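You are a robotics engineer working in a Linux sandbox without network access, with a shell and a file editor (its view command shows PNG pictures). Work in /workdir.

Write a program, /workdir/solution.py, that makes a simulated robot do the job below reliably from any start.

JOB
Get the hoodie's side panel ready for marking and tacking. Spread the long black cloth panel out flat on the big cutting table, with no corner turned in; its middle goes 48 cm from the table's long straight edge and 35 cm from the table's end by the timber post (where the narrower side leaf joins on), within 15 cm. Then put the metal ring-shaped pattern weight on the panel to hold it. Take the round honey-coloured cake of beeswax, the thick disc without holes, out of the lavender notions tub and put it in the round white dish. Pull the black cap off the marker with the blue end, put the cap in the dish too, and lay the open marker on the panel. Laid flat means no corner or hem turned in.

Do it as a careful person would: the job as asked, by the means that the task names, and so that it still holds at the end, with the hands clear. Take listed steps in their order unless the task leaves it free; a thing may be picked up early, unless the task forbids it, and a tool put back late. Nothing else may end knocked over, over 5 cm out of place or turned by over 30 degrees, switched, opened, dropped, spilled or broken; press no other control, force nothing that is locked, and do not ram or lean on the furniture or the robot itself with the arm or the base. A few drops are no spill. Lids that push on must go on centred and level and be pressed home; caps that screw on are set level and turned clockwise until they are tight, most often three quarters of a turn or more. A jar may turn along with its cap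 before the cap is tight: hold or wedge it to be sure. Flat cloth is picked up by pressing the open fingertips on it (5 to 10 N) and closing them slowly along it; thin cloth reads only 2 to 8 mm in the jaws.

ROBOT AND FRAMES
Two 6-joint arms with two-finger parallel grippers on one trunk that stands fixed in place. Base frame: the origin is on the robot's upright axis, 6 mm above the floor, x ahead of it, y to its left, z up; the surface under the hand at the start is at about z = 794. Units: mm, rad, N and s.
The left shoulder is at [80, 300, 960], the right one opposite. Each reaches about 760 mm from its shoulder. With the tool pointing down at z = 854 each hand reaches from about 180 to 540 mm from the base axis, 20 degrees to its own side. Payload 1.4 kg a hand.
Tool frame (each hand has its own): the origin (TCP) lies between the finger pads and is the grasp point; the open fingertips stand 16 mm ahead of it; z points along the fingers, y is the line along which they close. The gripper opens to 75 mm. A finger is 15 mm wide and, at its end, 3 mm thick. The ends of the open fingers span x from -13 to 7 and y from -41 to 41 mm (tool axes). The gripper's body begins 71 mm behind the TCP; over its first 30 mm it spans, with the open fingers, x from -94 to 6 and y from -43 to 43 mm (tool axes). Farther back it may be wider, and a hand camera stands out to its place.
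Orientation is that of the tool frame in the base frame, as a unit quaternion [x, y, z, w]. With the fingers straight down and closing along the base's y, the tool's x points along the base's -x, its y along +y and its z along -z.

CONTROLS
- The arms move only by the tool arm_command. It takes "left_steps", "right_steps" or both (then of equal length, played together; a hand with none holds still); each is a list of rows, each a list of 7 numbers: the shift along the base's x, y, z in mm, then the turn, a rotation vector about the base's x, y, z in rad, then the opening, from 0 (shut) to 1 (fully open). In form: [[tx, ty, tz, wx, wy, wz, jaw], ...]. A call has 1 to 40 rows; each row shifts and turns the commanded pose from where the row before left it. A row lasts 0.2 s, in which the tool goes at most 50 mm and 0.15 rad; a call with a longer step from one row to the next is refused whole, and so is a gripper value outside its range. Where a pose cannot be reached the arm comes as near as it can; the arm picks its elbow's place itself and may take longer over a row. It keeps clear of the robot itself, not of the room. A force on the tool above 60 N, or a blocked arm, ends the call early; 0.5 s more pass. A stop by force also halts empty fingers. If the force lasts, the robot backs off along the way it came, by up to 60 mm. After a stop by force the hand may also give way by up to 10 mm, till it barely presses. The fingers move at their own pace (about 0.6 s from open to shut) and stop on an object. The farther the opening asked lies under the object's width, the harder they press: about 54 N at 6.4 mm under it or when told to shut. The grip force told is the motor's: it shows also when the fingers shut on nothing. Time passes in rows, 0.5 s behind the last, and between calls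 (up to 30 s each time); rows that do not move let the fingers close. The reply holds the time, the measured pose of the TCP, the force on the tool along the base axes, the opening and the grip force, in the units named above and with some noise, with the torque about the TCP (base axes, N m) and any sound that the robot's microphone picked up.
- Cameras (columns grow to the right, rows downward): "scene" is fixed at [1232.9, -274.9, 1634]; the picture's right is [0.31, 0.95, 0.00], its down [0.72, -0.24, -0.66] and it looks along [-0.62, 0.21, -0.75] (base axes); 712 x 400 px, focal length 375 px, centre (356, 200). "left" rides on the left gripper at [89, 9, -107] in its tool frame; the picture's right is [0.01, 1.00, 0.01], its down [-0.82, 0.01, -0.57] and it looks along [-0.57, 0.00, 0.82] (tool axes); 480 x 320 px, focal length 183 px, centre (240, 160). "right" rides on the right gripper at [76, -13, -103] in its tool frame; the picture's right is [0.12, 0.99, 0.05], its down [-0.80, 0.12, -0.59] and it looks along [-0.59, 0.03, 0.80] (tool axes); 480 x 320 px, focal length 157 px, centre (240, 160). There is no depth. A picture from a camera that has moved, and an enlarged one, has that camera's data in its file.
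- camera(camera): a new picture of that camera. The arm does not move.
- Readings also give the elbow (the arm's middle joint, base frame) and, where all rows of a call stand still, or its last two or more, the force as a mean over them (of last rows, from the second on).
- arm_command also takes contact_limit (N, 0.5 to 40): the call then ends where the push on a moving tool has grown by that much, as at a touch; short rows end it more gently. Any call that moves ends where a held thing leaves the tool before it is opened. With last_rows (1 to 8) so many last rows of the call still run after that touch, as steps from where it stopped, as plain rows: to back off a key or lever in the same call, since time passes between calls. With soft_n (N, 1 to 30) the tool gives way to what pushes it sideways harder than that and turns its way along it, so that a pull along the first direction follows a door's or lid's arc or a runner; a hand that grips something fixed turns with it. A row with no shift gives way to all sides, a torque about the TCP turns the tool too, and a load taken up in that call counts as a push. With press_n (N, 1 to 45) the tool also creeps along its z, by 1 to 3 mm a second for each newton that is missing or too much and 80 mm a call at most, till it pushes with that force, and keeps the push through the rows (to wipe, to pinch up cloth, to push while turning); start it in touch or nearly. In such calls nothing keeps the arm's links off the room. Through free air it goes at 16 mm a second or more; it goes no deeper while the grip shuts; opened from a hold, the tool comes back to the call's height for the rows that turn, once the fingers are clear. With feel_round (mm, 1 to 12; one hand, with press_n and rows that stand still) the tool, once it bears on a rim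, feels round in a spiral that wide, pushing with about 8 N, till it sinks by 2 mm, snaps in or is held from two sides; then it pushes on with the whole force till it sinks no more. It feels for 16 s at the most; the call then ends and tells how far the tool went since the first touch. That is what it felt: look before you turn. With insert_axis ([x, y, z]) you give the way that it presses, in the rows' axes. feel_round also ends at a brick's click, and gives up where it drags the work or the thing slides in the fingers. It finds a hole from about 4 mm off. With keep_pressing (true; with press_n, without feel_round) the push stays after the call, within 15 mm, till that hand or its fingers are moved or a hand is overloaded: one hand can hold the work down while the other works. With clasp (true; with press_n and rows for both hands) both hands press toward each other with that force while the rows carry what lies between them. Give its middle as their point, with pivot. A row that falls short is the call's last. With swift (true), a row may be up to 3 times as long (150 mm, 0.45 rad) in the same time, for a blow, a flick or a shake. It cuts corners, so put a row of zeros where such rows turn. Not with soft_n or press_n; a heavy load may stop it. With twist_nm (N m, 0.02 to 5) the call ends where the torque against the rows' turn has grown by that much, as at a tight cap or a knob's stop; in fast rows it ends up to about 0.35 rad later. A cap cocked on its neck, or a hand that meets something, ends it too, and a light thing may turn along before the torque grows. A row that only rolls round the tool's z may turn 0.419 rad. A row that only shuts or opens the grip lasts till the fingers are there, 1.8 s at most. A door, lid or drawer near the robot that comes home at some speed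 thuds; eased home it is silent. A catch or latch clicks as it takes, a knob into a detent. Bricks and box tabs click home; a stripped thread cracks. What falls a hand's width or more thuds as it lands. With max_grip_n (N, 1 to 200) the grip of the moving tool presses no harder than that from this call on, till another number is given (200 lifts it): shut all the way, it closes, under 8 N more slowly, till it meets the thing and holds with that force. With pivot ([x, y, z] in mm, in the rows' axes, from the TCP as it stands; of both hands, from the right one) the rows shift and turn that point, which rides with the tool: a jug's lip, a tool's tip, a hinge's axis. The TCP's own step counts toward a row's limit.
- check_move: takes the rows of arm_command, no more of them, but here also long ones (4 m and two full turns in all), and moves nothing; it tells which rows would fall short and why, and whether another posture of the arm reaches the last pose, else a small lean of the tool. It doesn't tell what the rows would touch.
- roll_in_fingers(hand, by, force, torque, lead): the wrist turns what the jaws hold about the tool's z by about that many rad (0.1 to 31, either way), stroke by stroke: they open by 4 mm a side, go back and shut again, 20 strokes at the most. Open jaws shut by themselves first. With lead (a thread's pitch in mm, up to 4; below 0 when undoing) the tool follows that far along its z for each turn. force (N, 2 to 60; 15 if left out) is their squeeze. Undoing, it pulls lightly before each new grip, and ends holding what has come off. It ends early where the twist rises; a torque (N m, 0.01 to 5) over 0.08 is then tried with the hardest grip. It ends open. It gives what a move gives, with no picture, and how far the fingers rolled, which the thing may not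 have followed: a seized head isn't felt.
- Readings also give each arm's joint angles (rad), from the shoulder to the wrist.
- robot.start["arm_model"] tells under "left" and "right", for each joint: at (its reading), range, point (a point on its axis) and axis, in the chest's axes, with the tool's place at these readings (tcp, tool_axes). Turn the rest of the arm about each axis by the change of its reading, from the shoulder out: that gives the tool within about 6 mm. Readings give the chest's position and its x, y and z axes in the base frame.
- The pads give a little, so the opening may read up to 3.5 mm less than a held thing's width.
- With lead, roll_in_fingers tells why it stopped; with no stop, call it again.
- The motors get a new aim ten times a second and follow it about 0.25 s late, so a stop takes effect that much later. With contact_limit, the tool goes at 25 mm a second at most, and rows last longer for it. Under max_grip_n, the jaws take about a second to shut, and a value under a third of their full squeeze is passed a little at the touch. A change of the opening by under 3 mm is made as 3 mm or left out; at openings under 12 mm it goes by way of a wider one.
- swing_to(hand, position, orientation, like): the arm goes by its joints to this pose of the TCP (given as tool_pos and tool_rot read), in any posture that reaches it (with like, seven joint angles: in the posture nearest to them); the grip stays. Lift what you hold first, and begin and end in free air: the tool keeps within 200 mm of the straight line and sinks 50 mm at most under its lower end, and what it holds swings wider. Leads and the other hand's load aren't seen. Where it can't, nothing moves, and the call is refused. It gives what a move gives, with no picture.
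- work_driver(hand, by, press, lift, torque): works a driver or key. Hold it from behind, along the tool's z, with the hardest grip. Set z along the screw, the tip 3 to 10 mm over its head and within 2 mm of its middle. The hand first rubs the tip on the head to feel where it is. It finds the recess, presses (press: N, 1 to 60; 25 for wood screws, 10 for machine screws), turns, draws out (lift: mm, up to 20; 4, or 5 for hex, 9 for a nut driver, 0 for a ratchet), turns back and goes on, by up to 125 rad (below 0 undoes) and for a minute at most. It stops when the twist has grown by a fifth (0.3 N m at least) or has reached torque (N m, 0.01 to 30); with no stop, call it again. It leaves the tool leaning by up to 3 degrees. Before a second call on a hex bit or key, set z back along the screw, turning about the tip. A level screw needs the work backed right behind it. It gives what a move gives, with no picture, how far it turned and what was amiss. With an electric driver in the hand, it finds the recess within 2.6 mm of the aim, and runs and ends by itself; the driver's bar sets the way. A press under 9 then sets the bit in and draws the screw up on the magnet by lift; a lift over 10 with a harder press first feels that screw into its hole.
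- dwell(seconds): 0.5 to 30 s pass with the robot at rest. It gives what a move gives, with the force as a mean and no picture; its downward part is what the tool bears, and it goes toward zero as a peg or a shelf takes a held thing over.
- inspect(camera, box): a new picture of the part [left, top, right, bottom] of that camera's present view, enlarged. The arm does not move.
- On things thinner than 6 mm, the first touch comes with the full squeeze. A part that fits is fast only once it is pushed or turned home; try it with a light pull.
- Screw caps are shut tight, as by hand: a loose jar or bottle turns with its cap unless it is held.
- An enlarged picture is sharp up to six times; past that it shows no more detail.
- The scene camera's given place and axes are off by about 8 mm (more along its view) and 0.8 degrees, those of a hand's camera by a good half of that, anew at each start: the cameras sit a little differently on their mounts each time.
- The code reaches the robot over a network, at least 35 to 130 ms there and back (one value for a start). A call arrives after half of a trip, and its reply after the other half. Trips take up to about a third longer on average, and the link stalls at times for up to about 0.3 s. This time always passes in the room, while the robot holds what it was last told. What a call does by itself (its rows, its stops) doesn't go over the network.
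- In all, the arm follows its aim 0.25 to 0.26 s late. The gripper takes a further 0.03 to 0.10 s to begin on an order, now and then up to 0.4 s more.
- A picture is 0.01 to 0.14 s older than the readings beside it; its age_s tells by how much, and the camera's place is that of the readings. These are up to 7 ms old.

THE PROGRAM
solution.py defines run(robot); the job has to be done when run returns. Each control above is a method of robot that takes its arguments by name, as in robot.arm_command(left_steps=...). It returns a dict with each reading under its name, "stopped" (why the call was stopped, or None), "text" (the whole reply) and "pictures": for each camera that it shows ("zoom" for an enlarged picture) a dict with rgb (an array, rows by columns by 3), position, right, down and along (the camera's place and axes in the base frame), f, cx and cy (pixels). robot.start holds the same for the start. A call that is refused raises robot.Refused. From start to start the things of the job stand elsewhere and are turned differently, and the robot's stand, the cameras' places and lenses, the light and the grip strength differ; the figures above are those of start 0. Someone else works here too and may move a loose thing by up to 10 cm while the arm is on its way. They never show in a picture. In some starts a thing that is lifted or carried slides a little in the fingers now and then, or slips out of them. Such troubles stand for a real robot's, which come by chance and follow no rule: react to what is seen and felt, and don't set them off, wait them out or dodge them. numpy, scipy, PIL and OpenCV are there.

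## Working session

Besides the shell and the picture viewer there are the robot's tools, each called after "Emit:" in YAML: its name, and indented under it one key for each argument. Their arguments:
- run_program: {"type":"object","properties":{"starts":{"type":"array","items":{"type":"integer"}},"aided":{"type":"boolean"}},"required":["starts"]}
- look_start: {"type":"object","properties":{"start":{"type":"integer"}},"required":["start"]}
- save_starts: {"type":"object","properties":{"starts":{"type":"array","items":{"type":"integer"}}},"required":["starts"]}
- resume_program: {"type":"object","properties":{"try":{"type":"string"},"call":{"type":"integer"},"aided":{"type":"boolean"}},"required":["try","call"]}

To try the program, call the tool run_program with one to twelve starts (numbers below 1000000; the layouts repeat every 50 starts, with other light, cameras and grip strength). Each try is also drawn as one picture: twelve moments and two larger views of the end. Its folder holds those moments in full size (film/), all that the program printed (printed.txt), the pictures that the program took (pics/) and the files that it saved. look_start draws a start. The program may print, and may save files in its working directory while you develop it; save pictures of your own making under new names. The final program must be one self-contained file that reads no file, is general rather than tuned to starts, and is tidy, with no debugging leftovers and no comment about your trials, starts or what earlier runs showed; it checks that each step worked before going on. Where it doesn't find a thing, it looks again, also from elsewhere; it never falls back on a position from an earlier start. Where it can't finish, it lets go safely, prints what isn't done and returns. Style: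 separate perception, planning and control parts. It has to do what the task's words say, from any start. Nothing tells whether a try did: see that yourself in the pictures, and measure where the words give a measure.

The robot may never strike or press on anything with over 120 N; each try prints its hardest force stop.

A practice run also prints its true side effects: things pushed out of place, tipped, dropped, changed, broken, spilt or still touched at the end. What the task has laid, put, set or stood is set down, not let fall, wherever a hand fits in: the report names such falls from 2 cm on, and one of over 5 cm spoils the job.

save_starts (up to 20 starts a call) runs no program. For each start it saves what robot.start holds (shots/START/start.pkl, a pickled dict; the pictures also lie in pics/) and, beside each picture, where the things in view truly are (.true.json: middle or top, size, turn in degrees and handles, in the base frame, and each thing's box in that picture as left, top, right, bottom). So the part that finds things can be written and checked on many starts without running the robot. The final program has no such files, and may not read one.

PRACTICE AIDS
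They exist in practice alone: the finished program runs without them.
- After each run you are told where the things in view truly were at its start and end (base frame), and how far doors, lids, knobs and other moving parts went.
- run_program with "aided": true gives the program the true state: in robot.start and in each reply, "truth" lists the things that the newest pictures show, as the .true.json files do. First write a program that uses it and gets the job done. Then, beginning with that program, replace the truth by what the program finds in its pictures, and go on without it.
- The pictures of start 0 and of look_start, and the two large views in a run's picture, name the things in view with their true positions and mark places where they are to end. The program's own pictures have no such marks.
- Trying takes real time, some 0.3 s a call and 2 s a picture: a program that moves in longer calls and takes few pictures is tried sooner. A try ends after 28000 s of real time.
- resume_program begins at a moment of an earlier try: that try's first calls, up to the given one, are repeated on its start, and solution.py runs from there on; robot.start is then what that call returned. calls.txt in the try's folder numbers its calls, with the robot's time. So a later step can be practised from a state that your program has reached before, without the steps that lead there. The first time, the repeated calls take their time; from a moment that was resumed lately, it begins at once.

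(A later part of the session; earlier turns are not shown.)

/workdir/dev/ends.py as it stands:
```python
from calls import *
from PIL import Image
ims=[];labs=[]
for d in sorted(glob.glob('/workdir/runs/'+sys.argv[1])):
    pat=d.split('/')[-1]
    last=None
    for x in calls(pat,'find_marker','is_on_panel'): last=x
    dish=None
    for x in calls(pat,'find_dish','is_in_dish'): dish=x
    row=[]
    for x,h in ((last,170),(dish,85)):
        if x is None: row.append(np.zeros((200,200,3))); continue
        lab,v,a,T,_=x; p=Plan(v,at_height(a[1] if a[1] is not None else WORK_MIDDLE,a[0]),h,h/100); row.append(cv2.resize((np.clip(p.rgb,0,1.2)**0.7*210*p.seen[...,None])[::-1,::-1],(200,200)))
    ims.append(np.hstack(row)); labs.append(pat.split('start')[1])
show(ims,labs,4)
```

Emit:
run_program:
  starts: [172,173,174,175,176,177,178,179,180,181,182,183]
  aided: true

```text
start 172: the program ran to its end; ended at 298 s after 209 calls; force stops 0; side effects: none; picture: runs/032_start172/film.png
truly, at the start (base frame, mm): black side panel middle [442.0, -456.0, 803.0], its own corners [[279.0, -382.0, 802.0], [267.0, -493.0, 802.0], [603.0, -524.0, 802.0], [615.0, -413.0, 802.0]], 100% lying open; left end of the cutting table top [704.0, -233.0, 801.0], turned -94.0 degrees; pattern weight middle [295.0, -242.0, 805.0], turned -98.0 degrees; cake of beeswax middle [441.0, 53.0, 813.0], turned -65.0 degrees; sorting dish top [430.0, -127.0, 808.0], turned -100.0 degrees; fabric marker middle [285.0, -316.0, 809.0], turned -96.0 degrees; spool of thread middle [426.0, 279.0, 830.0], turned -100.0 degrees; spool of thread middle [407.0, 242.0, 830.0], turned -100.0 degrees; spool of thread middle [357.0, 243.0, 830.0], turned -100.0 degrees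; thread cone middle [471.0, 241.0, 850.0], turned -100.0 degrees; spool of thread middle [486.0, 286.0, 830.0], turned -100.0 degrees; thread cone middle [370.0, 187.0, 850.0], turned -100.0 degrees; card of bias binding middle [435.0, 173.0, 810.0], turned -92.0 degrees; reel of ribbon middle [539.0, 257.0, 812.0], turned -100.0 degrees; spare button middle [310.0, 174.0, 807.0], turned -100.0 degrees; notions tub middle [472.0, 157.0, 827.0], turned -100.0 degrees
truly, at the end (base frame, mm): black side panel middle [635.0, -297.0, 803.0], its own corners [[461.0, -267.0, 802.0], [478.0, -378.0, 802.0], [808.0, -319.0, 802.0], [789.0, -208.0, 802.0]], 100% lying open; left end of the cutting table top [704.0, -233.0, 801.0], turned -94.0 degrees; pattern weight middle [662.0, -293.0, 808.0], turned -170.0 degrees; cake of beeswax middle [435.0, -133.0, 816.0], turned -41.0 degrees; sorting dish top [424.0, -138.0, 808.0], turned -97.0 degrees; fabric marker middle [545.0, -315.0, 811.0], turned -49.0 degrees; spool of thread middle [358.0, 242.0, 830.0], turned -99.0 degrees; spool of thread middle [426.0, 278.0, 830.0], turned -99.0 degrees; spool of thread middle [407.0, 242.0, 830.0], turned -99.0 degrees; spool of thread middle [486.0, 286.0, 830.0], turned -99.0 degrees; thread cone middle [370.0, 186.0, 850.0], turned -99.0 degrees; thread cone middle [471.0, 241.0, 850.0], turned -99.0 degrees; thimble middle [341.0, 143.0, 815.0], turned -99.0 degrees; card of bias binding middle [435.0, 172.0, 810.0], turned -91.0 degrees; reel of ribbon middle [539.0, 256.0, 812.0], turned -99.0 degrees; notions tub middle [472.0, 157.0, 827.0], turned -99.0 degrees

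start 173: the program ran to its end; ended at 324 s after 229 calls; force stops 0; side effects: none; picture: runs/032_start173/film.png
truly, at the start (base frame, mm): black side panel middle [519.0, -403.0, 792.0], its own corners [[346.0, -356.0, 792.0], [352.0, -468.0, 792.0], [689.0, -444.0, 792.0], [682.0, -332.0, 792.0]], 100% lying open; left end of the cutting table top [741.0, -140.0, 791.0], turned -85.0 degrees; pattern weight middle [455.0, -229.0, 795.0], turned 94.0 degrees; cake of beeswax middle [493.0, 72.0, 803.0], turned 56.0 degrees; sorting dish top [457.0, -79.0, 798.0], turned -93.0 degrees; fabric marker middle [343.0, -298.0, 798.0], turned -91.0 degrees; thread cone middle [364.0, 150.0, 840.0], turned -68.0 degrees; spool of thread middle [324.0, 191.0, 820.0], turned -68.0 degrees; spare button middle [319.0, 109.0, 796.0], turned -68.0 degrees; thimble middle [361.0, 97.0, 805.0], turned -68.0 degrees; spare button middle [335.0, 80.0, 796.0], turned -38.0 degrees; spool of thread middle [366.0, 217.0, 820.0], turned -68.0 degrees; marker cap middle [288.0, -296.0, 798.0], turned -91.0 degrees; ribbed plastic tag middle [410.0, 74.0, 797.0], turned -93.0 degrees; spool of thread middle [364.0, 258.0, 820.0], turned -68.0 degrees; thread cone middle [422.0, 248.0, 840.0], turned -68.0 degrees
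truly, at the end (base frame, mm): black side panel middle [668.0, -170.0, 792.0], its own corners [[512.0, -255.0, 792.0], [594.0, -331.0, 792.0], [818.0, -79.0, 792.0], [734.0, -5.0, 792.0]], 100% lying open; left end of the cutting table top [741.0, -140.0, 791.0], turned -85.0 degrees; pattern weight middle [673.0, -160.0, 797.0], turned 97.0 degrees; cake of beeswax middle [463.0, -79.0, 806.0], turned 87.0 degrees; sorting dish top [454.0, -71.0, 798.0], turned -99.0 degrees; fabric marker middle [604.0, -240.0, 801.0], turned -13.0 degrees; spool of thread middle [415.0, 298.0, 820.0], turned -68.0 degrees; spool of thread middle [368.0, 260.0, 820.0], turned -68.0 degrees; thread cone middle [425.0, 251.0, 840.0], turned -68.0 degrees; spool of thread middle [370.0, 219.0, 820.0], turned -68.0 degrees; reel of ribbon middle [476.0, 301.0, 802.0], turned -68.0 degrees; thread cone middle [368.0, 152.0, 840.0], turned -68.0 degrees; reel of ribbon middle [542.0, 290.0, 805.0], turned -68.0 degrees; card of bias binding middle [431.0, 174.0, 800.0], turned -60.0 degrees; card of bias binding middle [507.0, 226.0, 800.0], turned 16.0 degrees; notions tub middle [470.0, 181.0, 817.0], turned -68.0 degrees
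truly, parts that move: top left chest drawer slides from 0 (shut) to 323 (open) mm: 0 at the start, 0 to 0 on the way, 0 at the end

start 174: the program ran to its end; ended at 322 s after 231 calls; force stops 0; side effects: none; picture: runs/032_start174/film.png
truly, at the start (base frame, mm): black side panel middle [553.0, -351.0, 805.0], its own corners [[379.0, -307.0, 805.0], [388.0, -419.0, 805.0], [724.0, -389.0, 805.0], [715.0, -277.0, 805.0]], 100% lying open; left end of the cutting table top [770.0, -84.0, 803.0], turned -83.0 degrees; pattern weight middle [494.0, -192.0, 807.0], turned -96.0 degrees; cake of beeswax middle [485.0, 116.0, 815.0], turned -78.0 degrees; sorting dish top [484.0, -23.0, 810.0], turned -102.0 degrees; fabric marker middle [390.0, -233.0, 811.0], turned -84.0 degrees; spool of thread middle [368.0, 288.0, 832.0], turned -89.0 degrees; thread cone middle [391.0, 235.0, 852.0], turned -89.0 degrees; marker cap middle [336.0, -238.0, 811.0], turned -84.0 degrees; spare button middle [334.0, 212.0, 809.0], turned -89.0 degrees; spool of thread middle [417.0, 296.0, 832.0], turned -89.0 degrees; spool of thread middle [430.0, 335.0, 832.0], turned -89.0 degrees; thimble middle [370.0, 187.0, 817.0], turned -89.0 degrees; spare button middle [340.0, 179.0, 808.0], turned -59.0 degrees; thread cone middle [480.0, 306.0, 852.0], turned -89.0 degrees; card of bias binding middle [457.0, 233.0, 812.0], turned -81.0 degrees
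truly, at the end (base frame, mm): black side panel middle [665.0, -89.0, 805.0], its own corners [[541.0, -218.0, 805.0], [642.0, -265.0, 805.0], [782.0, 40.0, 805.0], [682.0, 89.0, 805.0]], 100% lying open; left end of the cutting table top [770.0, -84.0, 803.0], turned -83.0 degrees; pattern weight middle [669.0, -96.0, 810.0], turned -101.0 degrees; cake of beeswax middle [485.0, -23.0, 818.0], turned -84.0 degrees; sorting dish top [478.0, -15.0, 810.0], turned -102.0 degrees; fabric marker middle [635.0, -178.0, 813.0], turned 7.0 degrees; spool of thread middle [368.0, 288.0, 832.0], turned -89.0 degrees; spool of thread middle [430.0, 335.0, 832.0], turned -89.0 degrees; spool of thread middle [417.0, 296.0, 832.0], turned -89.0 degrees; spool of thread middle [487.0, 353.0, 832.0], turned -89.0 degrees; thread cone middle [391.0, 235.0, 852.0], turned -89.0 degrees; thread cone middle [480.0, 306.0, 852.0], turned -89.0 degrees; thimble middle [370.0, 187.0, 817.0], turned -89.0 degrees; spare button middle [340.0, 179.0, 808.0], turned -59.0 degrees; card of bias binding middle [457.0, 233.0, 812.0], turned -81.0 degrees; reel of ribbon middle [545.0, 334.0, 814.0], turned -89.0 degrees

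start 175: the program ran to its end; ended at 344 s after 246 calls; force stops 0; side effects: none; picture: runs/032_start175/film.png
truly, at the start (base frame, mm): black side panel middle [548.0, -392.0, 802.0], its own corners [[374.0, -347.0, 802.0], [382.0, -459.0, 802.0], [718.0, -430.0, 802.0], [710.0, -318.0, 802.0]], 100% lying open; left end of the cutting table top [765.0, -125.0, 800.0], turned -84.0 degrees; pattern weight middle [340.0, -221.0, 804.0], turned 111.0 degrees; cake of beeswax middle [494.0, 101.0, 812.0], turned 36.0 degrees; sorting dish top [482.0, -69.0, 807.0], turned -90.0 degrees; fabric marker middle [370.0, -280.0, 808.0], turned -89.0 degrees; thread cone middle [437.0, 282.0, 849.0], turned -73.0 degrees; spool of thread middle [381.0, 296.0, 829.0], turned -73.0 degrees; spool of thread middle [380.0, 255.0, 829.0], turned -73.0 degrees; spool of thread middle [431.0, 330.0, 829.0], turned -73.0 degrees; spool of thread middle [335.0, 234.0, 829.0], turned -73.0 degrees; marker cap middle [316.0, -279.0, 808.0], turned -89.0 degrees; thread cone middle [371.0, 189.0, 849.0], turned -73.0 degrees; reel of ribbon middle [492.0, 327.0, 811.0], turned -73.0 degrees; card of bias binding middle [435.0, 205.0, 810.0], turned -65.0 degrees; notions tub middle [475.0, 208.0, 826.0], turned -73.0 degrees
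truly, at the end (base frame, mm): black side panel middle [661.0, -139.0, 802.0], its own corners [[506.0, -227.0, 802.0], [589.0, -302.0, 802.0], [809.0, -48.0, 802.0], [726.0, 26.0, 802.0]], 100% lying open; left end of the cutting table top [765.0, -125.0, 800.0], turned -84.0 degrees; pattern weight middle [674.0, -107.0, 807.0], turned 143.0 degrees; cake of beeswax middle [484.0, -74.0, 815.0], turned -17.0 degrees; sorting dish top [480.0, -63.0, 807.0], turned -91.0 degrees; fabric marker middle [613.0, -184.0, 811.0], turned -12.0 degrees; spool of thread middle [382.0, 298.0, 829.0], turned -73.0 degrees; spool of thread middle [432.0, 331.0, 829.0], turned -73.0 degrees; spool of thread middle [381.0, 257.0, 829.0], turned -73.0 degrees; thread cone middle [439.0, 284.0, 849.0], turned -73.0 degrees; spool of thread middle [337.0, 234.0, 829.0], turned -73.0 degrees; reel of ribbon middle [493.0, 329.0, 811.0], turned -73.0 degrees; thread cone middle [374.0, 190.0, 849.0], turned -73.0 degrees; card of bias binding middle [438.0, 207.0, 810.0], turned -65.0 degrees; spare button middle [326.0, 152.0, 806.0], turned -73.0 degrees; reel of ribbon middle [558.0, 312.0, 814.0], turned -73.0 degrees
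weighting the panel: the ring weight slipped out of the fingers

start 176: the program ran to its end; ended at 375 s after 258 calls; force stops 0; side effects: none; picture: runs/032_start176/film.png
truly, at the start (base frame, mm): black side panel middle [539.0, -441.0, 811.0], its own corners [[366.0, -395.0, 811.0], [373.0, -507.0, 811.0], [710.0, -480.0, 811.0], [702.0, -368.0, 811.0]], 100% lying open; left end of the cutting table top [759.0, -176.0, 810.0], turned -84.0 degrees; pattern weight middle [499.0, -305.0, 813.0], turned 90.0 degrees; cake of beeswax middle [478.0, 26.0, 821.0], turned 173.0 degrees; sorting dish top [456.0, -130.0, 816.0], turned -86.0 degrees; fabric marker middle [383.0, -332.0, 817.0], turned -94.0 degrees; spool of thread middle [443.0, 260.0, 838.0], turned -80.0 degrees; spool of thread middle [389.0, 233.0, 838.0], turned -80.0 degrees; marker cap middle [329.0, -327.0, 817.0], turned -94.0 degrees; thread cone middle [443.0, 212.0, 858.0], turned -80.0 degrees; spool of thread middle [383.0, 193.0, 838.0], turned -80.0 degrees; reel of ribbon middle [503.0, 250.0, 820.0], turned -80.0 degrees; spool of thread middle [336.0, 176.0, 838.0], turned -80.0 degrees; thread cone middle [367.0, 128.0, 858.0], turned -80.0 degrees; card of bias binding middle [432.0, 136.0, 819.0], turned -72.0 degrees; sorting dish middle [456.0, -130.0, 828.0], turned -86.0 degrees
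truly, at the end (base frame, mm): black side panel middle [669.0, -231.0, 811.0], its own corners [[519.0, -328.0, 811.0], [607.0, -398.0, 811.0], [811.0, -132.0, 811.0], [724.0, -62.0, 811.0]], 100% lying open; left end of the cutting table top [759.0, -176.0, 810.0], turned -84.0 degrees; pattern weight middle [682.0, -224.0, 816.0], turned 40.0 degrees; cake of beeswax middle [466.0, -130.0, 824.0], turned 148.0 degrees; sorting dish top [469.0, -119.0, 816.0], turned -83.0 degrees; fabric marker middle [630.0, -299.0, 820.0], turned -6.0 degrees; spool of thread middle [392.0, 236.0, 838.0], turned -79.0 degrees; spool of thread middle [446.0, 264.0, 838.0], turned -79.0 degrees; spool of thread middle [340.0, 178.0, 838.0], turned -79.0 degrees; spool of thread middle [387.0, 195.0, 838.0], turned -79.0 degrees; thread cone middle [447.0, 216.0, 858.0], turned -79.0 degrees; reel of ribbon middle [506.0, 255.0, 820.0], turned -79.0 degrees; thread cone middle [371.0, 130.0, 858.0], turned -79.0 degrees; card of bias binding middle [437.0, 140.0, 819.0], turned -71.0 degrees; spare button middle [319.0, 98.0, 815.0], turned -79.0 degrees; reel of ribbon middle [568.0, 231.0, 823.0], turned -79.0 degrees

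start 177: the program ran to its end; ended at 288 s after 215 calls; force stops 0; side effects: none; picture: runs/032_start177/film.png
truly, at the start (base frame, mm): black side panel middle [446.0, -521.0, 794.0], its own corners [[283.0, -446.0, 794.0], [271.0, -557.0, 794.0], [607.0, -589.0, 794.0], [619.0, -478.0, 794.0]], 100% lying open; left end of the cutting table top [708.0, -298.0, 793.0], turned -94.0 degrees; pattern weight middle [314.0, -310.0, 796.0], turned -150.0 degrees; cake of beeswax middle [464.0, -37.0, 804.0], turned -77.0 degrees; sorting dish top [424.0, -197.0, 799.0], turned -112.0 degrees; fabric marker middle [311.0, -381.0, 800.0], turned -96.0 degrees; marker cap middle [257.0, -375.0, 800.0], turned -96.0 degrees; spool of thread middle [375.0, 151.0, 821.0], turned -98.0 degrees; spool of thread middle [444.0, 188.0, 821.0], turned -98.0 degrees; spool of thread middle [425.0, 152.0, 821.0], turned -98.0 degrees; sorting dish middle [424.0, -197.0, 811.0], turned -112.0 degrees; thread cone middle [390.0, 95.0, 841.0], turned -98.0 degrees; thread cone middle [489.0, 152.0, 841.0], turned -98.0 degrees; spool of thread middle [503.0, 197.0, 821.0], turned -98.0 degrees; spare button middle [330.0, 82.0, 798.0], turned -98.0 degrees; thimble middle [361.0, 51.0, 807.0], turned -98.0 degrees
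truly, at the end (base frame, mm): black side panel middle [643.0, -318.0, 794.0], its own corners [[468.0, -334.0, 794.0], [512.0, -437.0, 794.0], [815.0, -295.0, 794.0], [768.0, -193.0, 794.0]], 100% lying open; left end of the cutting table top [708.0, -298.0, 793.0], turned -94.0 degrees; pattern weight middle [640.0, -316.0, 799.0], turned -163.0 degrees; cake of beeswax middle [442.0, -210.0, 807.0], turned -80.0 degrees; sorting dish top [437.0, -202.0, 799.0], turned -112.0 degrees; fabric marker middle [542.0, -366.0, 803.0], turned -33.0 degrees; spool of thread middle [376.0, 151.0, 821.0], turned -98.0 degrees; spool of thread middle [425.0, 152.0, 821.0], turned -98.0 degrees; spool of thread middle [504.0, 197.0, 821.0], turned -98.0 degrees; thread cone middle [489.0, 152.0, 841.0], turned -98.0 degrees; thread cone middle [390.0, 95.0, 841.0], turned -98.0 degrees
truly, parts that move: top left chest drawer slides from 0 (shut) to 323 (open) mm: 0 at the start, 0 to 0 on the way, 0 at the end

start 178: the program ran to its end; ended at 282 s after 212 calls; force stops 0; side effects: none; picture: runs/032_start178/film.png
truly, at the start (base frame, mm): black side panel middle [458.0, -471.0, 794.0], its own corners [[293.0, -402.0, 794.0], [285.0, -514.0, 794.0], [622.0, -534.0, 794.0], [630.0, -422.0, 794.0]], 100% lying open; left end of the cutting table top [713.0, -239.0, 793.0], turned -92.0 degrees; pattern weight middle [450.0, -251.0, 797.0], turned 69.0 degrees; cake of beeswax middle [461.0, 26.0, 805.0], turned -152.0 degrees; sorting dish top [426.0, -131.0, 800.0], turned -75.0 degrees; fabric marker middle [305.0, -342.0, 800.0], turned -102.0 degrees; spool of thread middle [397.0, 243.0, 822.0], turned -87.0 degrees;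 spool of thread middle [337.0, 192.0, 822.0], turned -87.0 degrees; spool of thread middle [386.0, 203.0, 822.0], turned -87.0 degrees; thread cone middle [448.0, 216.0, 842.0], turned -87.0 degrees; thread cone middle [362.0, 141.0, 842.0], turned -87.0 degrees; spool of thread middle [454.0, 263.0, 822.0], turned -87.0 degrees; sorting dish middle [426.0, -131.0, 811.0], turned -75.0 degrees; marker cap middle [251.0, -330.0, 800.0], turned -102.0 degrees; spare button middle [307.0, 116.0, 798.0], turned -87.0 degrees; card of bias binding middle [428.0, 141.0, 802.0], turned -79.0 degrees
truly, at the end (base frame, mm): black side panel middle [647.0, -297.0, 794.0], its own corners [[469.0, -317.0, 794.0], [517.0, -419.0, 794.0], [820.0, -271.0, 794.0], [771.0, -170.0, 794.0]], 100% lying open; left end of the cutting table top [713.0, -239.0, 793.0], turned -92.0 degrees; pattern weight middle [668.0, -291.0, 799.0], turned -9.0 degrees; cake of beeswax middle [434.0, -141.0, 811.0], turned -170.0 degrees; sorting dish top [427.0, -122.0, 800.0], turned -72.0 degrees; fabric marker middle [570.0, -336.0, 803.0], turned -35.0 degrees; spool of thread middle [397.0, 243.0, 822.0], turned -87.0 degrees; spool of thread middle [454.0, 263.0, 822.0], turned -87.0 degrees; spool of thread middle [338.0, 192.0, 822.0], turned -87.0 degrees; spool of thread middle [386.0, 203.0, 822.0], turned -87.0 degrees; thread cone middle [448.0, 216.0, 842.0], turned -87.0 degrees; thread cone middle [363.0, 141.0, 842.0], turned -87.0 degrees; reel of ribbon middle [512.0, 246.0, 804.0], turned -87.0 degrees; card of bias binding middle [429.0, 141.0, 802.0], turned -79.0 degrees; thimble middle [343.0, 91.0, 807.0], turned -87.0 degrees; notions tub middle [468.0, 135.0, 819.0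], turned -87.0 degrees

start 179: the program ran to its end; ended at 335 s after 234 calls; force stops 0; side effects: none; picture: runs/032_start179/film.png
truly, at the start (base frame, mm): black side panel middle [520.0, -389.0, 797.0], its own corners [[349.0, -332.0, 797.0], [350.0, -444.0, 797.0], [687.0, -439.0, 797.0], [687.0, -327.0, 797.0]], 100% lying open; left end of the cutting table top [756.0, -138.0, 796.0], turned -88.0 degrees; pattern weight middle [359.0, -198.0, 800.0], turned -146.0 degrees; cake of beeswax middle [505.0, 114.0, 808.0], turned -178.0 degrees; sorting dish top [462.0, -48.0, 803.0], turned -75.0 degrees; fabric marker middle [355.0, -258.0, 803.0], turned -86.0 degrees; spool of thread middle [339.0, 238.0, 825.0], turned -70.0 degrees; spool of thread middle [381.0, 303.0, 825.0], turned -70.0 degrees; spool of thread middle [382.0, 262.0, 825.0], turned -70.0 degrees; thread cone middle [378.0, 195.0, 845.0], turned -70.0 degrees; thread cone middle [438.0, 292.0, 845.0], turned -70.0 degrees; spool of thread middle [430.0, 339.0, 825.0], turned -70.0 degrees; spare button middle [332.0, 155.0, 801.0], turned -70.0 degrees; card of bias binding middle [441.0, 215.0, 805.0], turned -62.0 degrees; marker cap middle [301.0, -261.0, 803.0], turned -86.0 degrees; thimble middle [374.0, 143.0, 810.0], turned -70.0 degrees
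truly, at the end (base frame, mm): black side panel middle [673.0, -157.0, 797.0], its own corners [[497.0, -153.0, 797.0], [532.0, -259.0, 797.0], [846.0, -157.0, 797.0], [813.0, -50.0, 797.0]], 100% lying open; left end of the cutting table top [756.0, -138.0, 796.0], turned -88.0 degrees; pattern weight middle [664.0, -150.0, 802.0], turned -60.0 degrees; cake of beeswax middle [481.0, -51.0, 813.0], turned 180.0 degrees; sorting dish top [470.0, -39.0, 803.0], turned -73.0 degrees; fabric marker middle [589.0, -178.0, 806.0], turned -104.0 degrees; spool of thread middle [381.0, 303.0, 825.0], turned -70.0 degrees; spool of thread middle [430.0, 339.0, 825.0], turned -70.0 degrees; thread cone middle [438.0, 292.0, 845.0], turned -70.0 degrees; spool of thread middle [382.0, 262.0, 825.0], turned -70.0 degrees; spool of thread middle [339.0, 238.0, 825.0], turned -70.0 degrees; reel of ribbon middle [490.0, 340.0, 807.0], turned -70.0 degrees; thread cone middle [378.0, 196.0, 845.0], turned -70.0 degrees; card of bias binding middle [441.0, 215.0, 805.0], turned -62.0 degrees; reel of ribbon middle [555.0, 327.0, 810.0], turned -70.0 degrees; card of bias binding middle [519.0, 264.0, 805.0], turned 14.0 degrees
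truly, parts that move: top left chest drawer slides from 0 (shut) to 323 (open) mm: 0 at the start, 0 to 0 on the way, 0 at the end

start 180: the program ran to its end; ended at 350 s after 261 calls; force stops 0; side effects: none; picture: runs/032_start180/film.png
truly, at the start (base frame, mm): black side panel middle [507.0, -452.0, 797.0], its own corners [[341.0, -385.0, 797.0], [335.0, -497.0, 797.0], [672.0, -512.0, 797.0], [678.0, -401.0, 797.0]], 100% lying open; left end of the cutting table top [759.0, -217.0, 795.0], turned -91.0 degrees; pattern weight middle [321.0, -233.0, 799.0], turned -63.0 degrees; cake of beeswax middle [495.0, 20.0, 807.0], turned 101.0 degrees; sorting dish top [483.0, -125.0, 802.0], turned -98.0 degrees; fabric marker middle [348.0, -325.0, 803.0], turned -93.0 degrees; spool of thread middle [398.0, 203.0, 824.0], turned -95.0 degrees; marker cap middle [293.0, -321.0, 803.0], turned -93.0 degrees; thread cone middle [415.0, 148.0, 844.0], turned -95.0 degrees; spool of thread middle [465.0, 244.0, 824.0], turned -95.0 degrees; spool of thread middle [448.0, 207.0, 824.0], turned -95.0 degrees; spare button middle [356.0, 132.0, 801.0], turned -95.0 degrees; thread cone middle [512.0, 210.0, 844.0], turned -95.0 degrees; spool of thread middle [524.0, 256.0, 824.0], turned -95.0 degrees; thimble middle [389.0, 103.0, 810.0], turned -95.0 degrees; sorting dish middle [483.0, -125.0, 813.0], turned -98.0 degrees
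truly, at the end (base frame, mm): black side panel middle [673.0, -230.0, 797.0], its own corners [[495.0, -216.0, 797.0], [523.0, -325.0, 797.0], [846.0, -237.0, 797.0], [818.0, -129.0, 797.0]], 100% lying open; left end of the cutting table top [759.0, -217.0, 795.0], turned -91.0 degrees; pattern weight middle [703.0, -224.0, 802.0], turned -75.0 degrees; cake of beeswax middle [495.0, -125.0, 810.0], turned 91.0 degrees; sorting dish top [493.0, -114.0, 802.0], turned -104.0 degrees; fabric marker middle [592.0, -257.0, 806.0], turned -45.0 degrees; spool of thread middle [400.0, 204.0, 824.0], turned -95.0 degrees; spool of thread middle [466.0, 245.0, 824.0], turned -95.0 degrees; spool of thread middle [450.0, 208.0, 824.0], turned -95.0 degrees; spool of thread middle [526.0, 257.0, 824.0], turned -95.0 degrees; thread cone middle [417.0, 149.0, 844.0], turned -95.0 degrees; thread cone middle [513.0, 211.0, 844.0], turned -95.0 degrees
truly, parts that move: top left chest drawer slides from 0 (shut) to 323 (open) mm: 0 at the start, 0 to 0 on the way, 0 at the end
pulling the cap off: the marker slipped out of the fingers

start 181: the program ran to its end; ended at 319 s after 226 calls; force stops 0; side effects: none; picture: runs/032_start181/film.png
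truly, at the start (base frame, mm): black side panel middle [536.0, -432.0, 800.0], its own corners [[363.0, -383.0, 800.0], [369.0, -495.0, 800.0], [705.0, -475.0, 800.0], [700.0, -363.0, 800.0]], 100% lying open; left end of the cutting table top [761.0, -172.0, 799.0], turned -85.0 degrees; pattern weight middle [350.0, -102.0, 802.0], turned 37.0 degrees; cake of beeswax middle [503.0, 61.0, 810.0], turned 171.0 degrees; sorting dish top [457.0, -97.0, 805.0], turned -87.0 degrees; fabric marker middle [378.0, -325.0, 806.0], turned -89.0 degrees; spool of thread middle [432.0, 288.0, 827.0], turned -71.0 degrees; spool of thread middle [383.0, 253.0, 827.0], turned -71.0 degrees; thread cone middle [440.0, 240.0, 847.0], turned -71.0 degrees; spool of thread middle [383.0, 212.0, 827.0], turned -71.0 degrees; marker cap middle [324.0, -325.0, 806.0], turned -89.0 degrees; reel of ribbon middle [492.0, 287.0, 809.0], turned -71.0 degrees; spool of thread middle [339.0, 188.0, 827.0], turned -71.0 degrees; thread cone middle [377.0, 145.0, 847.0], turned -71.0 degrees; card of bias binding middle [440.0, 164.0, 808.0], turned -63.0 degrees; card of bias binding middle [519.0, 211.0, 808.0], turned 13.0 degrees
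truly, at the end (base frame, mm): black side panel middle [652.0, -197.0, 800.0], its own corners [[496.0, -284.0, 800.0], [579.0, -359.0, 800.0], [802.0, -105.0, 800.0], [718.0, -31.0, 800.0]], 100% lying open; left end of the cutting table top [761.0, -172.0, 799.0], turned -85.0 degrees; pattern weight middle [668.0, -185.0, 805.0], turned 23.0 degrees; cake of beeswax middle [468.0, -105.0, 813.0], turned 157.0 degrees; sorting dish top [459.0, -96.0, 805.0], turned -89.0 degrees; fabric marker middle [588.0, -272.0, 809.0], turned -12.0 degrees; spool of thread middle [382.0, 255.0, 827.0], turned -71.0 degrees; spool of thread middle [432.0, 290.0, 827.0], turned -71.0 degrees; thread cone middle [440.0, 242.0, 847.0], turned -71.0 degrees; spool of thread middle [383.0, 213.0, 827.0], turned -71.0 degrees; spool of thread middle [339.0, 190.0, 827.0], turned -71.0 degrees; reel of ribbon middle [492.0, 290.0, 809.0], turned -71.0 degrees; thread cone middle [377.0, 147.0, 847.0], turned -71.0 degrees; reel of ribbon middle [558.0, 275.0, 812.0], turned -71.0 degrees; card of bias binding middle [441.0, 166.0, 808.0], turned -63.0 degrees; card of bias binding middle [520.0, 214.0, 808.0], turned 13.0 degrees

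start 182: the program ran to its end; ended at 344 s after 234 calls; force stops 0; side effects: none; picture: runs/032_start182/film.png
truly, at the start (base frame, mm): black side panel middle [483.0, -392.0, 809.0], its own corners [[313.0, -335.0, 809.0], [313.0, -447.0, 809.0], [650.0, -443.0, 809.0], [650.0, -331.0, 809.0]], 100% lying open; left end of the cutting table top [720.0, -143.0, 807.0], turned -88.0 degrees; pattern weight middle [359.0, -193.0, 811.0], turned -172.0 degrees; cake of beeswax middle [425.0, 106.0, 819.0], turned 132.0 degrees; sorting dish top [434.0, -63.0, 814.0], turned -68.0 degrees; fabric marker middle [328.0, -268.0, 815.0], turned -88.0 degrees; spool of thread middle [380.0, 293.0, 836.0], turned -96.0 degrees; thread cone middle [443.0, 296.0, 856.0], turned -96.0 degrees; spool of thread middle [397.0, 331.0, 836.0], turned -96.0 degrees; spool of thread middle [330.0, 290.0, 836.0], turned -96.0 degrees; spool of thread middle [456.0, 341.0, 836.0], turned -96.0 degrees; thread cone middle [346.0, 235.0, 856.0], turned -96.0 degrees; card of bias binding middle [412.0, 225.0, 816.0], turned -88.0 degrees; notions tub middle [450.0, 212.0, 833.0], turned -96.0 degrees; reel of ribbon middle [511.0, 316.0, 818.0], turned -96.0 degrees; card of bias binding middle [503.0, 235.0, 816.0], turned -12.0 degrees
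truly, at the end (base frame, mm): black side panel middle [637.0, -192.0, 809.0], its own corners [[461.0, -218.0, 809.0], [511.0, -318.0, 809.0], [808.0, -158.0, 809.0], [754.0, -60.0, 809.0]], 100% lying open; left end of the cutting table top [720.0, -143.0, 807.0], turned -88.0 degrees; pattern weight middle [652.0, -183.0, 814.0], turned 118.0 degrees; cake of beeswax middle [445.0, -65.0, 822.0], turned 131.0 degrees; sorting dish top [440.0, -55.0, 814.0], turned -71.0 degrees; fabric marker middle [551.0, -237.0, 817.0], turned -31.0 degrees; spool of thread middle [330.0, 290.0, 836.0], turned -96.0 degrees; spool of thread middle [397.0, 331.0, 836.0], turned -96.0 degrees; spool of thread middle [380.0, 293.0, 836.0], turned -96.0 degrees; spool of thread middle [456.0, 341.0, 836.0], turned -96.0 degrees; thread cone middle [347.0, 235.0, 856.0], turned -96.0 degrees; thread cone middle [443.0, 296.0, 856.0], turned -96.0 degrees; thimble middle [320.0, 190.0, 821.0], turned -96.0 degrees; card of bias binding middle [412.0, 226.0, 816.0], turned -88.0 degrees; reel of ribbon middle [511.0, 316.0, 818.0], turned -96.0 degrees; notions tub middle [450.0, 212.0, 833.0], turned -96.0 degrees
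pulling the cap off: the marker slipped out of the fingers

start 183: the program ran to its end; ended at 263 s after 137 calls; force stops 0; side effects: pattern weight lies mostly off the cloth; marker blue lies mostly off the cloth; picture: runs/032_start183/film.png
truly, at the start (base frame, mm): black side panel middle [484.0, -440.0, 796.0], its own corners [[317.0, -374.0, 796.0], [312.0, -486.0, 796.0], [649.0, -498.0, 796.0], [654.0, -386.0, 796.0]], 100% lying open; left end of the cutting table top [732.0, -202.0, 795.0], turned -91.0 degrees; pattern weight middle [327.0, -147.0, 799.0], turned -121.0 degrees; cake of beeswax middle [484.0, 52.0, 807.0], turned 27.0 degrees; sorting dish top [435.0, -106.0, 802.0], turned -76.0 degrees; fabric marker middle [332.0, -305.0, 802.0], turned -99.0 degrees; spool of thread middle [400.0, 262.0, 824.0], turned -82.0 degrees; spool of thread middle [345.0, 206.0, 824.0], turned -82.0 degrees; spool of thread middle [393.0, 221.0, 824.0], turned -82.0 degrees; thread cone middle [454.0, 240.0, 844.0], turned -82.0 degrees; thread cone middle [375.0, 157.0, 844.0], turned -82.0 degrees; marker cap middle [278.0, -295.0, 802.0], turned -99.0 degrees; spool of thread middle [455.0, 287.0, 824.0], turned -82.0 degrees; sorting dish middle [435.0, -106.0, 813.0], turned -76.0 degrees; spare button middle [322.0, 127.0, 800.0], turned -82.0 degrees; card of bias binding middle [441.0, 164.0, 804.0], turned -74.0 degrees
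truly, at the end (base frame, mm): black side panel middle [484.0, -440.0, 796.0], its own corners [[317.0, -374.0, 796.0], [312.0, -486.0, 796.0], [649.0, -498.0, 796.0], [654.0, -386.0, 796.0]], 100% lying open; left end of the cutting table top [732.0, -202.0, 795.0], turned -91.0 degrees; pattern weight middle [327.0, -147.0, 799.0], turned -121.0 degrees; cake of beeswax middle [484.0, 52.0, 807.0], turned 27.0 degrees; sorting dish top [435.0, -106.0, 802.0], turned -76.0 degrees; fabric marker middle [332.0, -305.0, 802.0], turned -99.0 degrees; spool of thread middle [400.0, 262.0, 824.0], turned -82.0 degrees; spool of thread middle [455.0, 287.0, 824.0], turned -82.0 degrees; spool of thread middle [345.0, 206.0, 824.0], turned -82.0 degrees; spool of thread middle [393.0, 221.0, 824.0], turned -82.0 degrees; thread cone middle [454.0, 240.0, 844.0], turned -82.0 degrees; marker cap middle [278.0, -295.0, 802.0], turned -99.0 degrees; thread cone middle [375.0, 157.0, 844.0], turned -82.0 degrees; reel of ribbon middle [514.0, 276.0, 806.0], turned -82.0 degrees; spare button middle [322.0, 127.0, 800.0], turned -82.0 degrees; card of bias binding middle [441.0, 164.0, 804.0], turned -74.0 degrees
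measuring out the panel's place: the panel is nowhere to be seen
measuring out the panel's place: the panel is nowhere to be seen
measuring out the panel's place: the panel is nowhere to be seen
measuring out the panel's place: the panel is nowhere to be seen
measuring out the panel's place: the panel is nowhere to be seen
Not done: spreading the panel, weighting the panel, putting the beeswax in the dish, pulling the cap off, putting the cap in the dish, laying the marker on the panel
```

```bash
cd /workdir/dev; python3 sum.py 32 | sed 's/| rim[^|]*//'; python3 ends.py '032*'
```

```text
172 miss 94/ 81 81 81 80 | calNone 0 | held .88 | pull 17 | dish [12, 21, 12, 21] | None table_end | heard pop | 181:dish6@lift_off/put_in_dish
173 miss 79/ 114 114 74 75 | calNone 0 | held .87 | pull 14 | dish [9, 26, 11, 26] | None  | heard pop | 202:dish13@open_to/put_in_dish
174 miss 105/ 138 138 102 102 | calNone 1 | held .86 | pull 21 | dish [10, 20, 10, 21] | None wax | heard pop | 203:dish9@open_to/put_in_dish
175 miss 105/ 116 116 103 102 | calNone 0 | held .85 | pull 14 | dish [9, 21, 12, 21] | None  | heard pop | 218:dish6@open_to/put_in_dish
176 miss 105/ 128 128 104 99 | calNone 0 | held .76 | pull 28 | dish [4, 24, 12, 24] | None  | heard pop | 173:dish5@line/touch_down 225:cap23@line/touch_down 231:dish6@open_to/put_in_dish
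177 miss 68/ 79 79 79 75 | calNone 0 | held .92 | pull 14 | dish [8, 20, 10, 20] | None wax | heard pop | 46:weight59@line/travel 48:weight38@travel/take 133:dish5@line/touch_down
178 miss 88/ 87 87 87 84 | calNone 0 | held .96 | pull 14 | dish [7, 14, 13, 14] | None  | heard pop | 
179 miss 85/ 112 112 87 83 | calNone 0 | held .82 | pull 18 | dish [7, 20, 14, 20] | None  | heard pop | 
180 miss 87/ 115 115 88 85 | calNone 0 | held .93 | pull 21 | dish [6, 22, 12, 22] | None table_end ring | heard pop | 69:weight40@line/travel 71:weight40@line/travel 233:dish7@open_to/put_in_dish
181 miss 112/ 122 122 107 106 | calNone 0 | held .9 | pull 14 | dish [7, 25, 12, 25] | None  | heard pop | 
182 miss 96/ 104 104 104 99 | calNone 0 | held .91 | pull 32 | dish [8, 18, 12, 18] | None wax | heard pop | 
183 miss 344/  | calNone 0 | held  | pull  | dish [] | None panel panel panel panel panel panel panel panel panel panel panel panel panel panel panel panel panel panel panel panel panel panel panel panel panel panel panel panel panel panel panel panel panel panel panel panel panel panel panel panel panel panel panel panel panel | heard  | 
```

View /workdir/view/a.png

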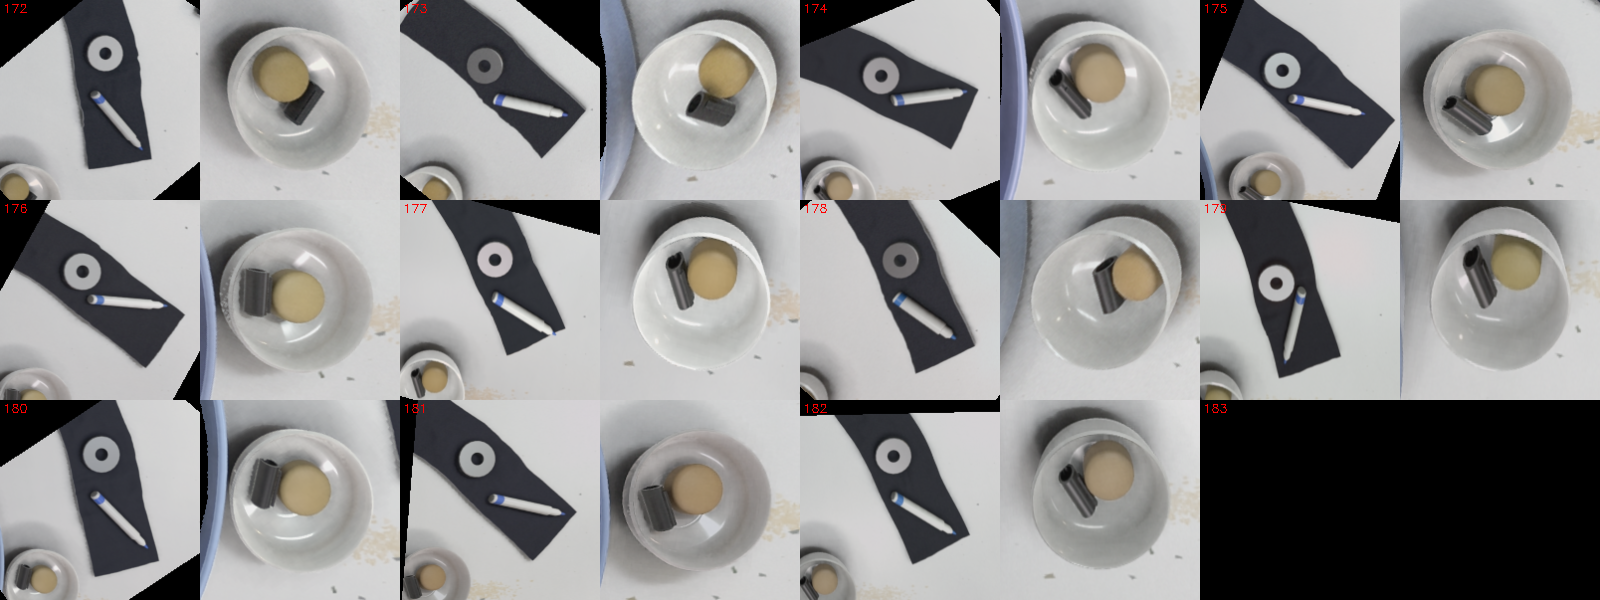

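```bash
cd /workdir; ls; ls runs 2>/dev/null | tail -5; cat dev/calls.py; wc -l src/*
```

```text
build.sh
dev
pics
runs
shots
solution.py
src
src_v1
src_v2
src_v3
start0
view
032_start179
032_start180
032_start181
032_start182
032_start183
import sys,pickle,glob,numpy as np,cv2
sys.path.insert(0,'/workdir/dev')
import sol
from sol import *
sol.dbg=lambda *a:None
np.set_printoptions(precision=1,suppress=True,linewidth=200)
def calls(pat,name,tagpart=''):
    for d in sorted(glob.glob('/workdir/runs/'+pat)):
        try: C=pickle.load(open(d+'/calls.pkl','rb')); L=pickle.load(open(d+'/log.pkl','rb'))
        except Exception: continue
        T={}; j=0
        for i,n,v,a in C:
            while j<=i:
                for x in L[j][1].get('truth') or []: T[x['name']]=x
                j+=1
            if n==name and tagpart in L[i][0]:
                v=View(**v); v.rgb=v.rgb.astype(np.float32)
                yield d.split('/')[-1].replace('_start','/')+f':{i}',v,a,dict(T),(L[i][0],next(L[k][1] for k in range(i,-1,-1) if 'right_tool_rot' in L[k][1]))
def show(ims,labels,cols,out='/workdir/view/a.png',w=None):
    from PIL import Image
    o=[]
    for im,l in zip(ims,labels):
        im=np.clip(im,0,255).astype(np.uint8)
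        if w: im=cv2.resize(im,(w,int(w*im.shape[0]/im.shape[1])),interpolation=cv2.INTER_AREA if w<im.shape[1] else cv2.INTER_CUBIC)
        im=im.copy(); cv2.putText(im,l,(3,12),0,0.4,(255,0,0),1); o.append(im)
    h=max(i.shape[0] for i in o); W=max(i.shape[1] for i in o); o=[np.pad(i,((0,h-i.shape[0]),(0,W-i.shape[1]),(0,0))) for i in o]
    while len(o)%cols: o.append(np.zeros_like(o[0]))
    Image.fromarray(np.vstack([np.hstack(o[i:i+cols]) for i in range(0,len(o),cols)])).save(out)
  285 src/10_base.py
  138 src/20_view.py
  438 src/30_find.py
  308 src/40_plan.py
  248 src/50_control.py
  623 src/60_job.py
 2040 total
```

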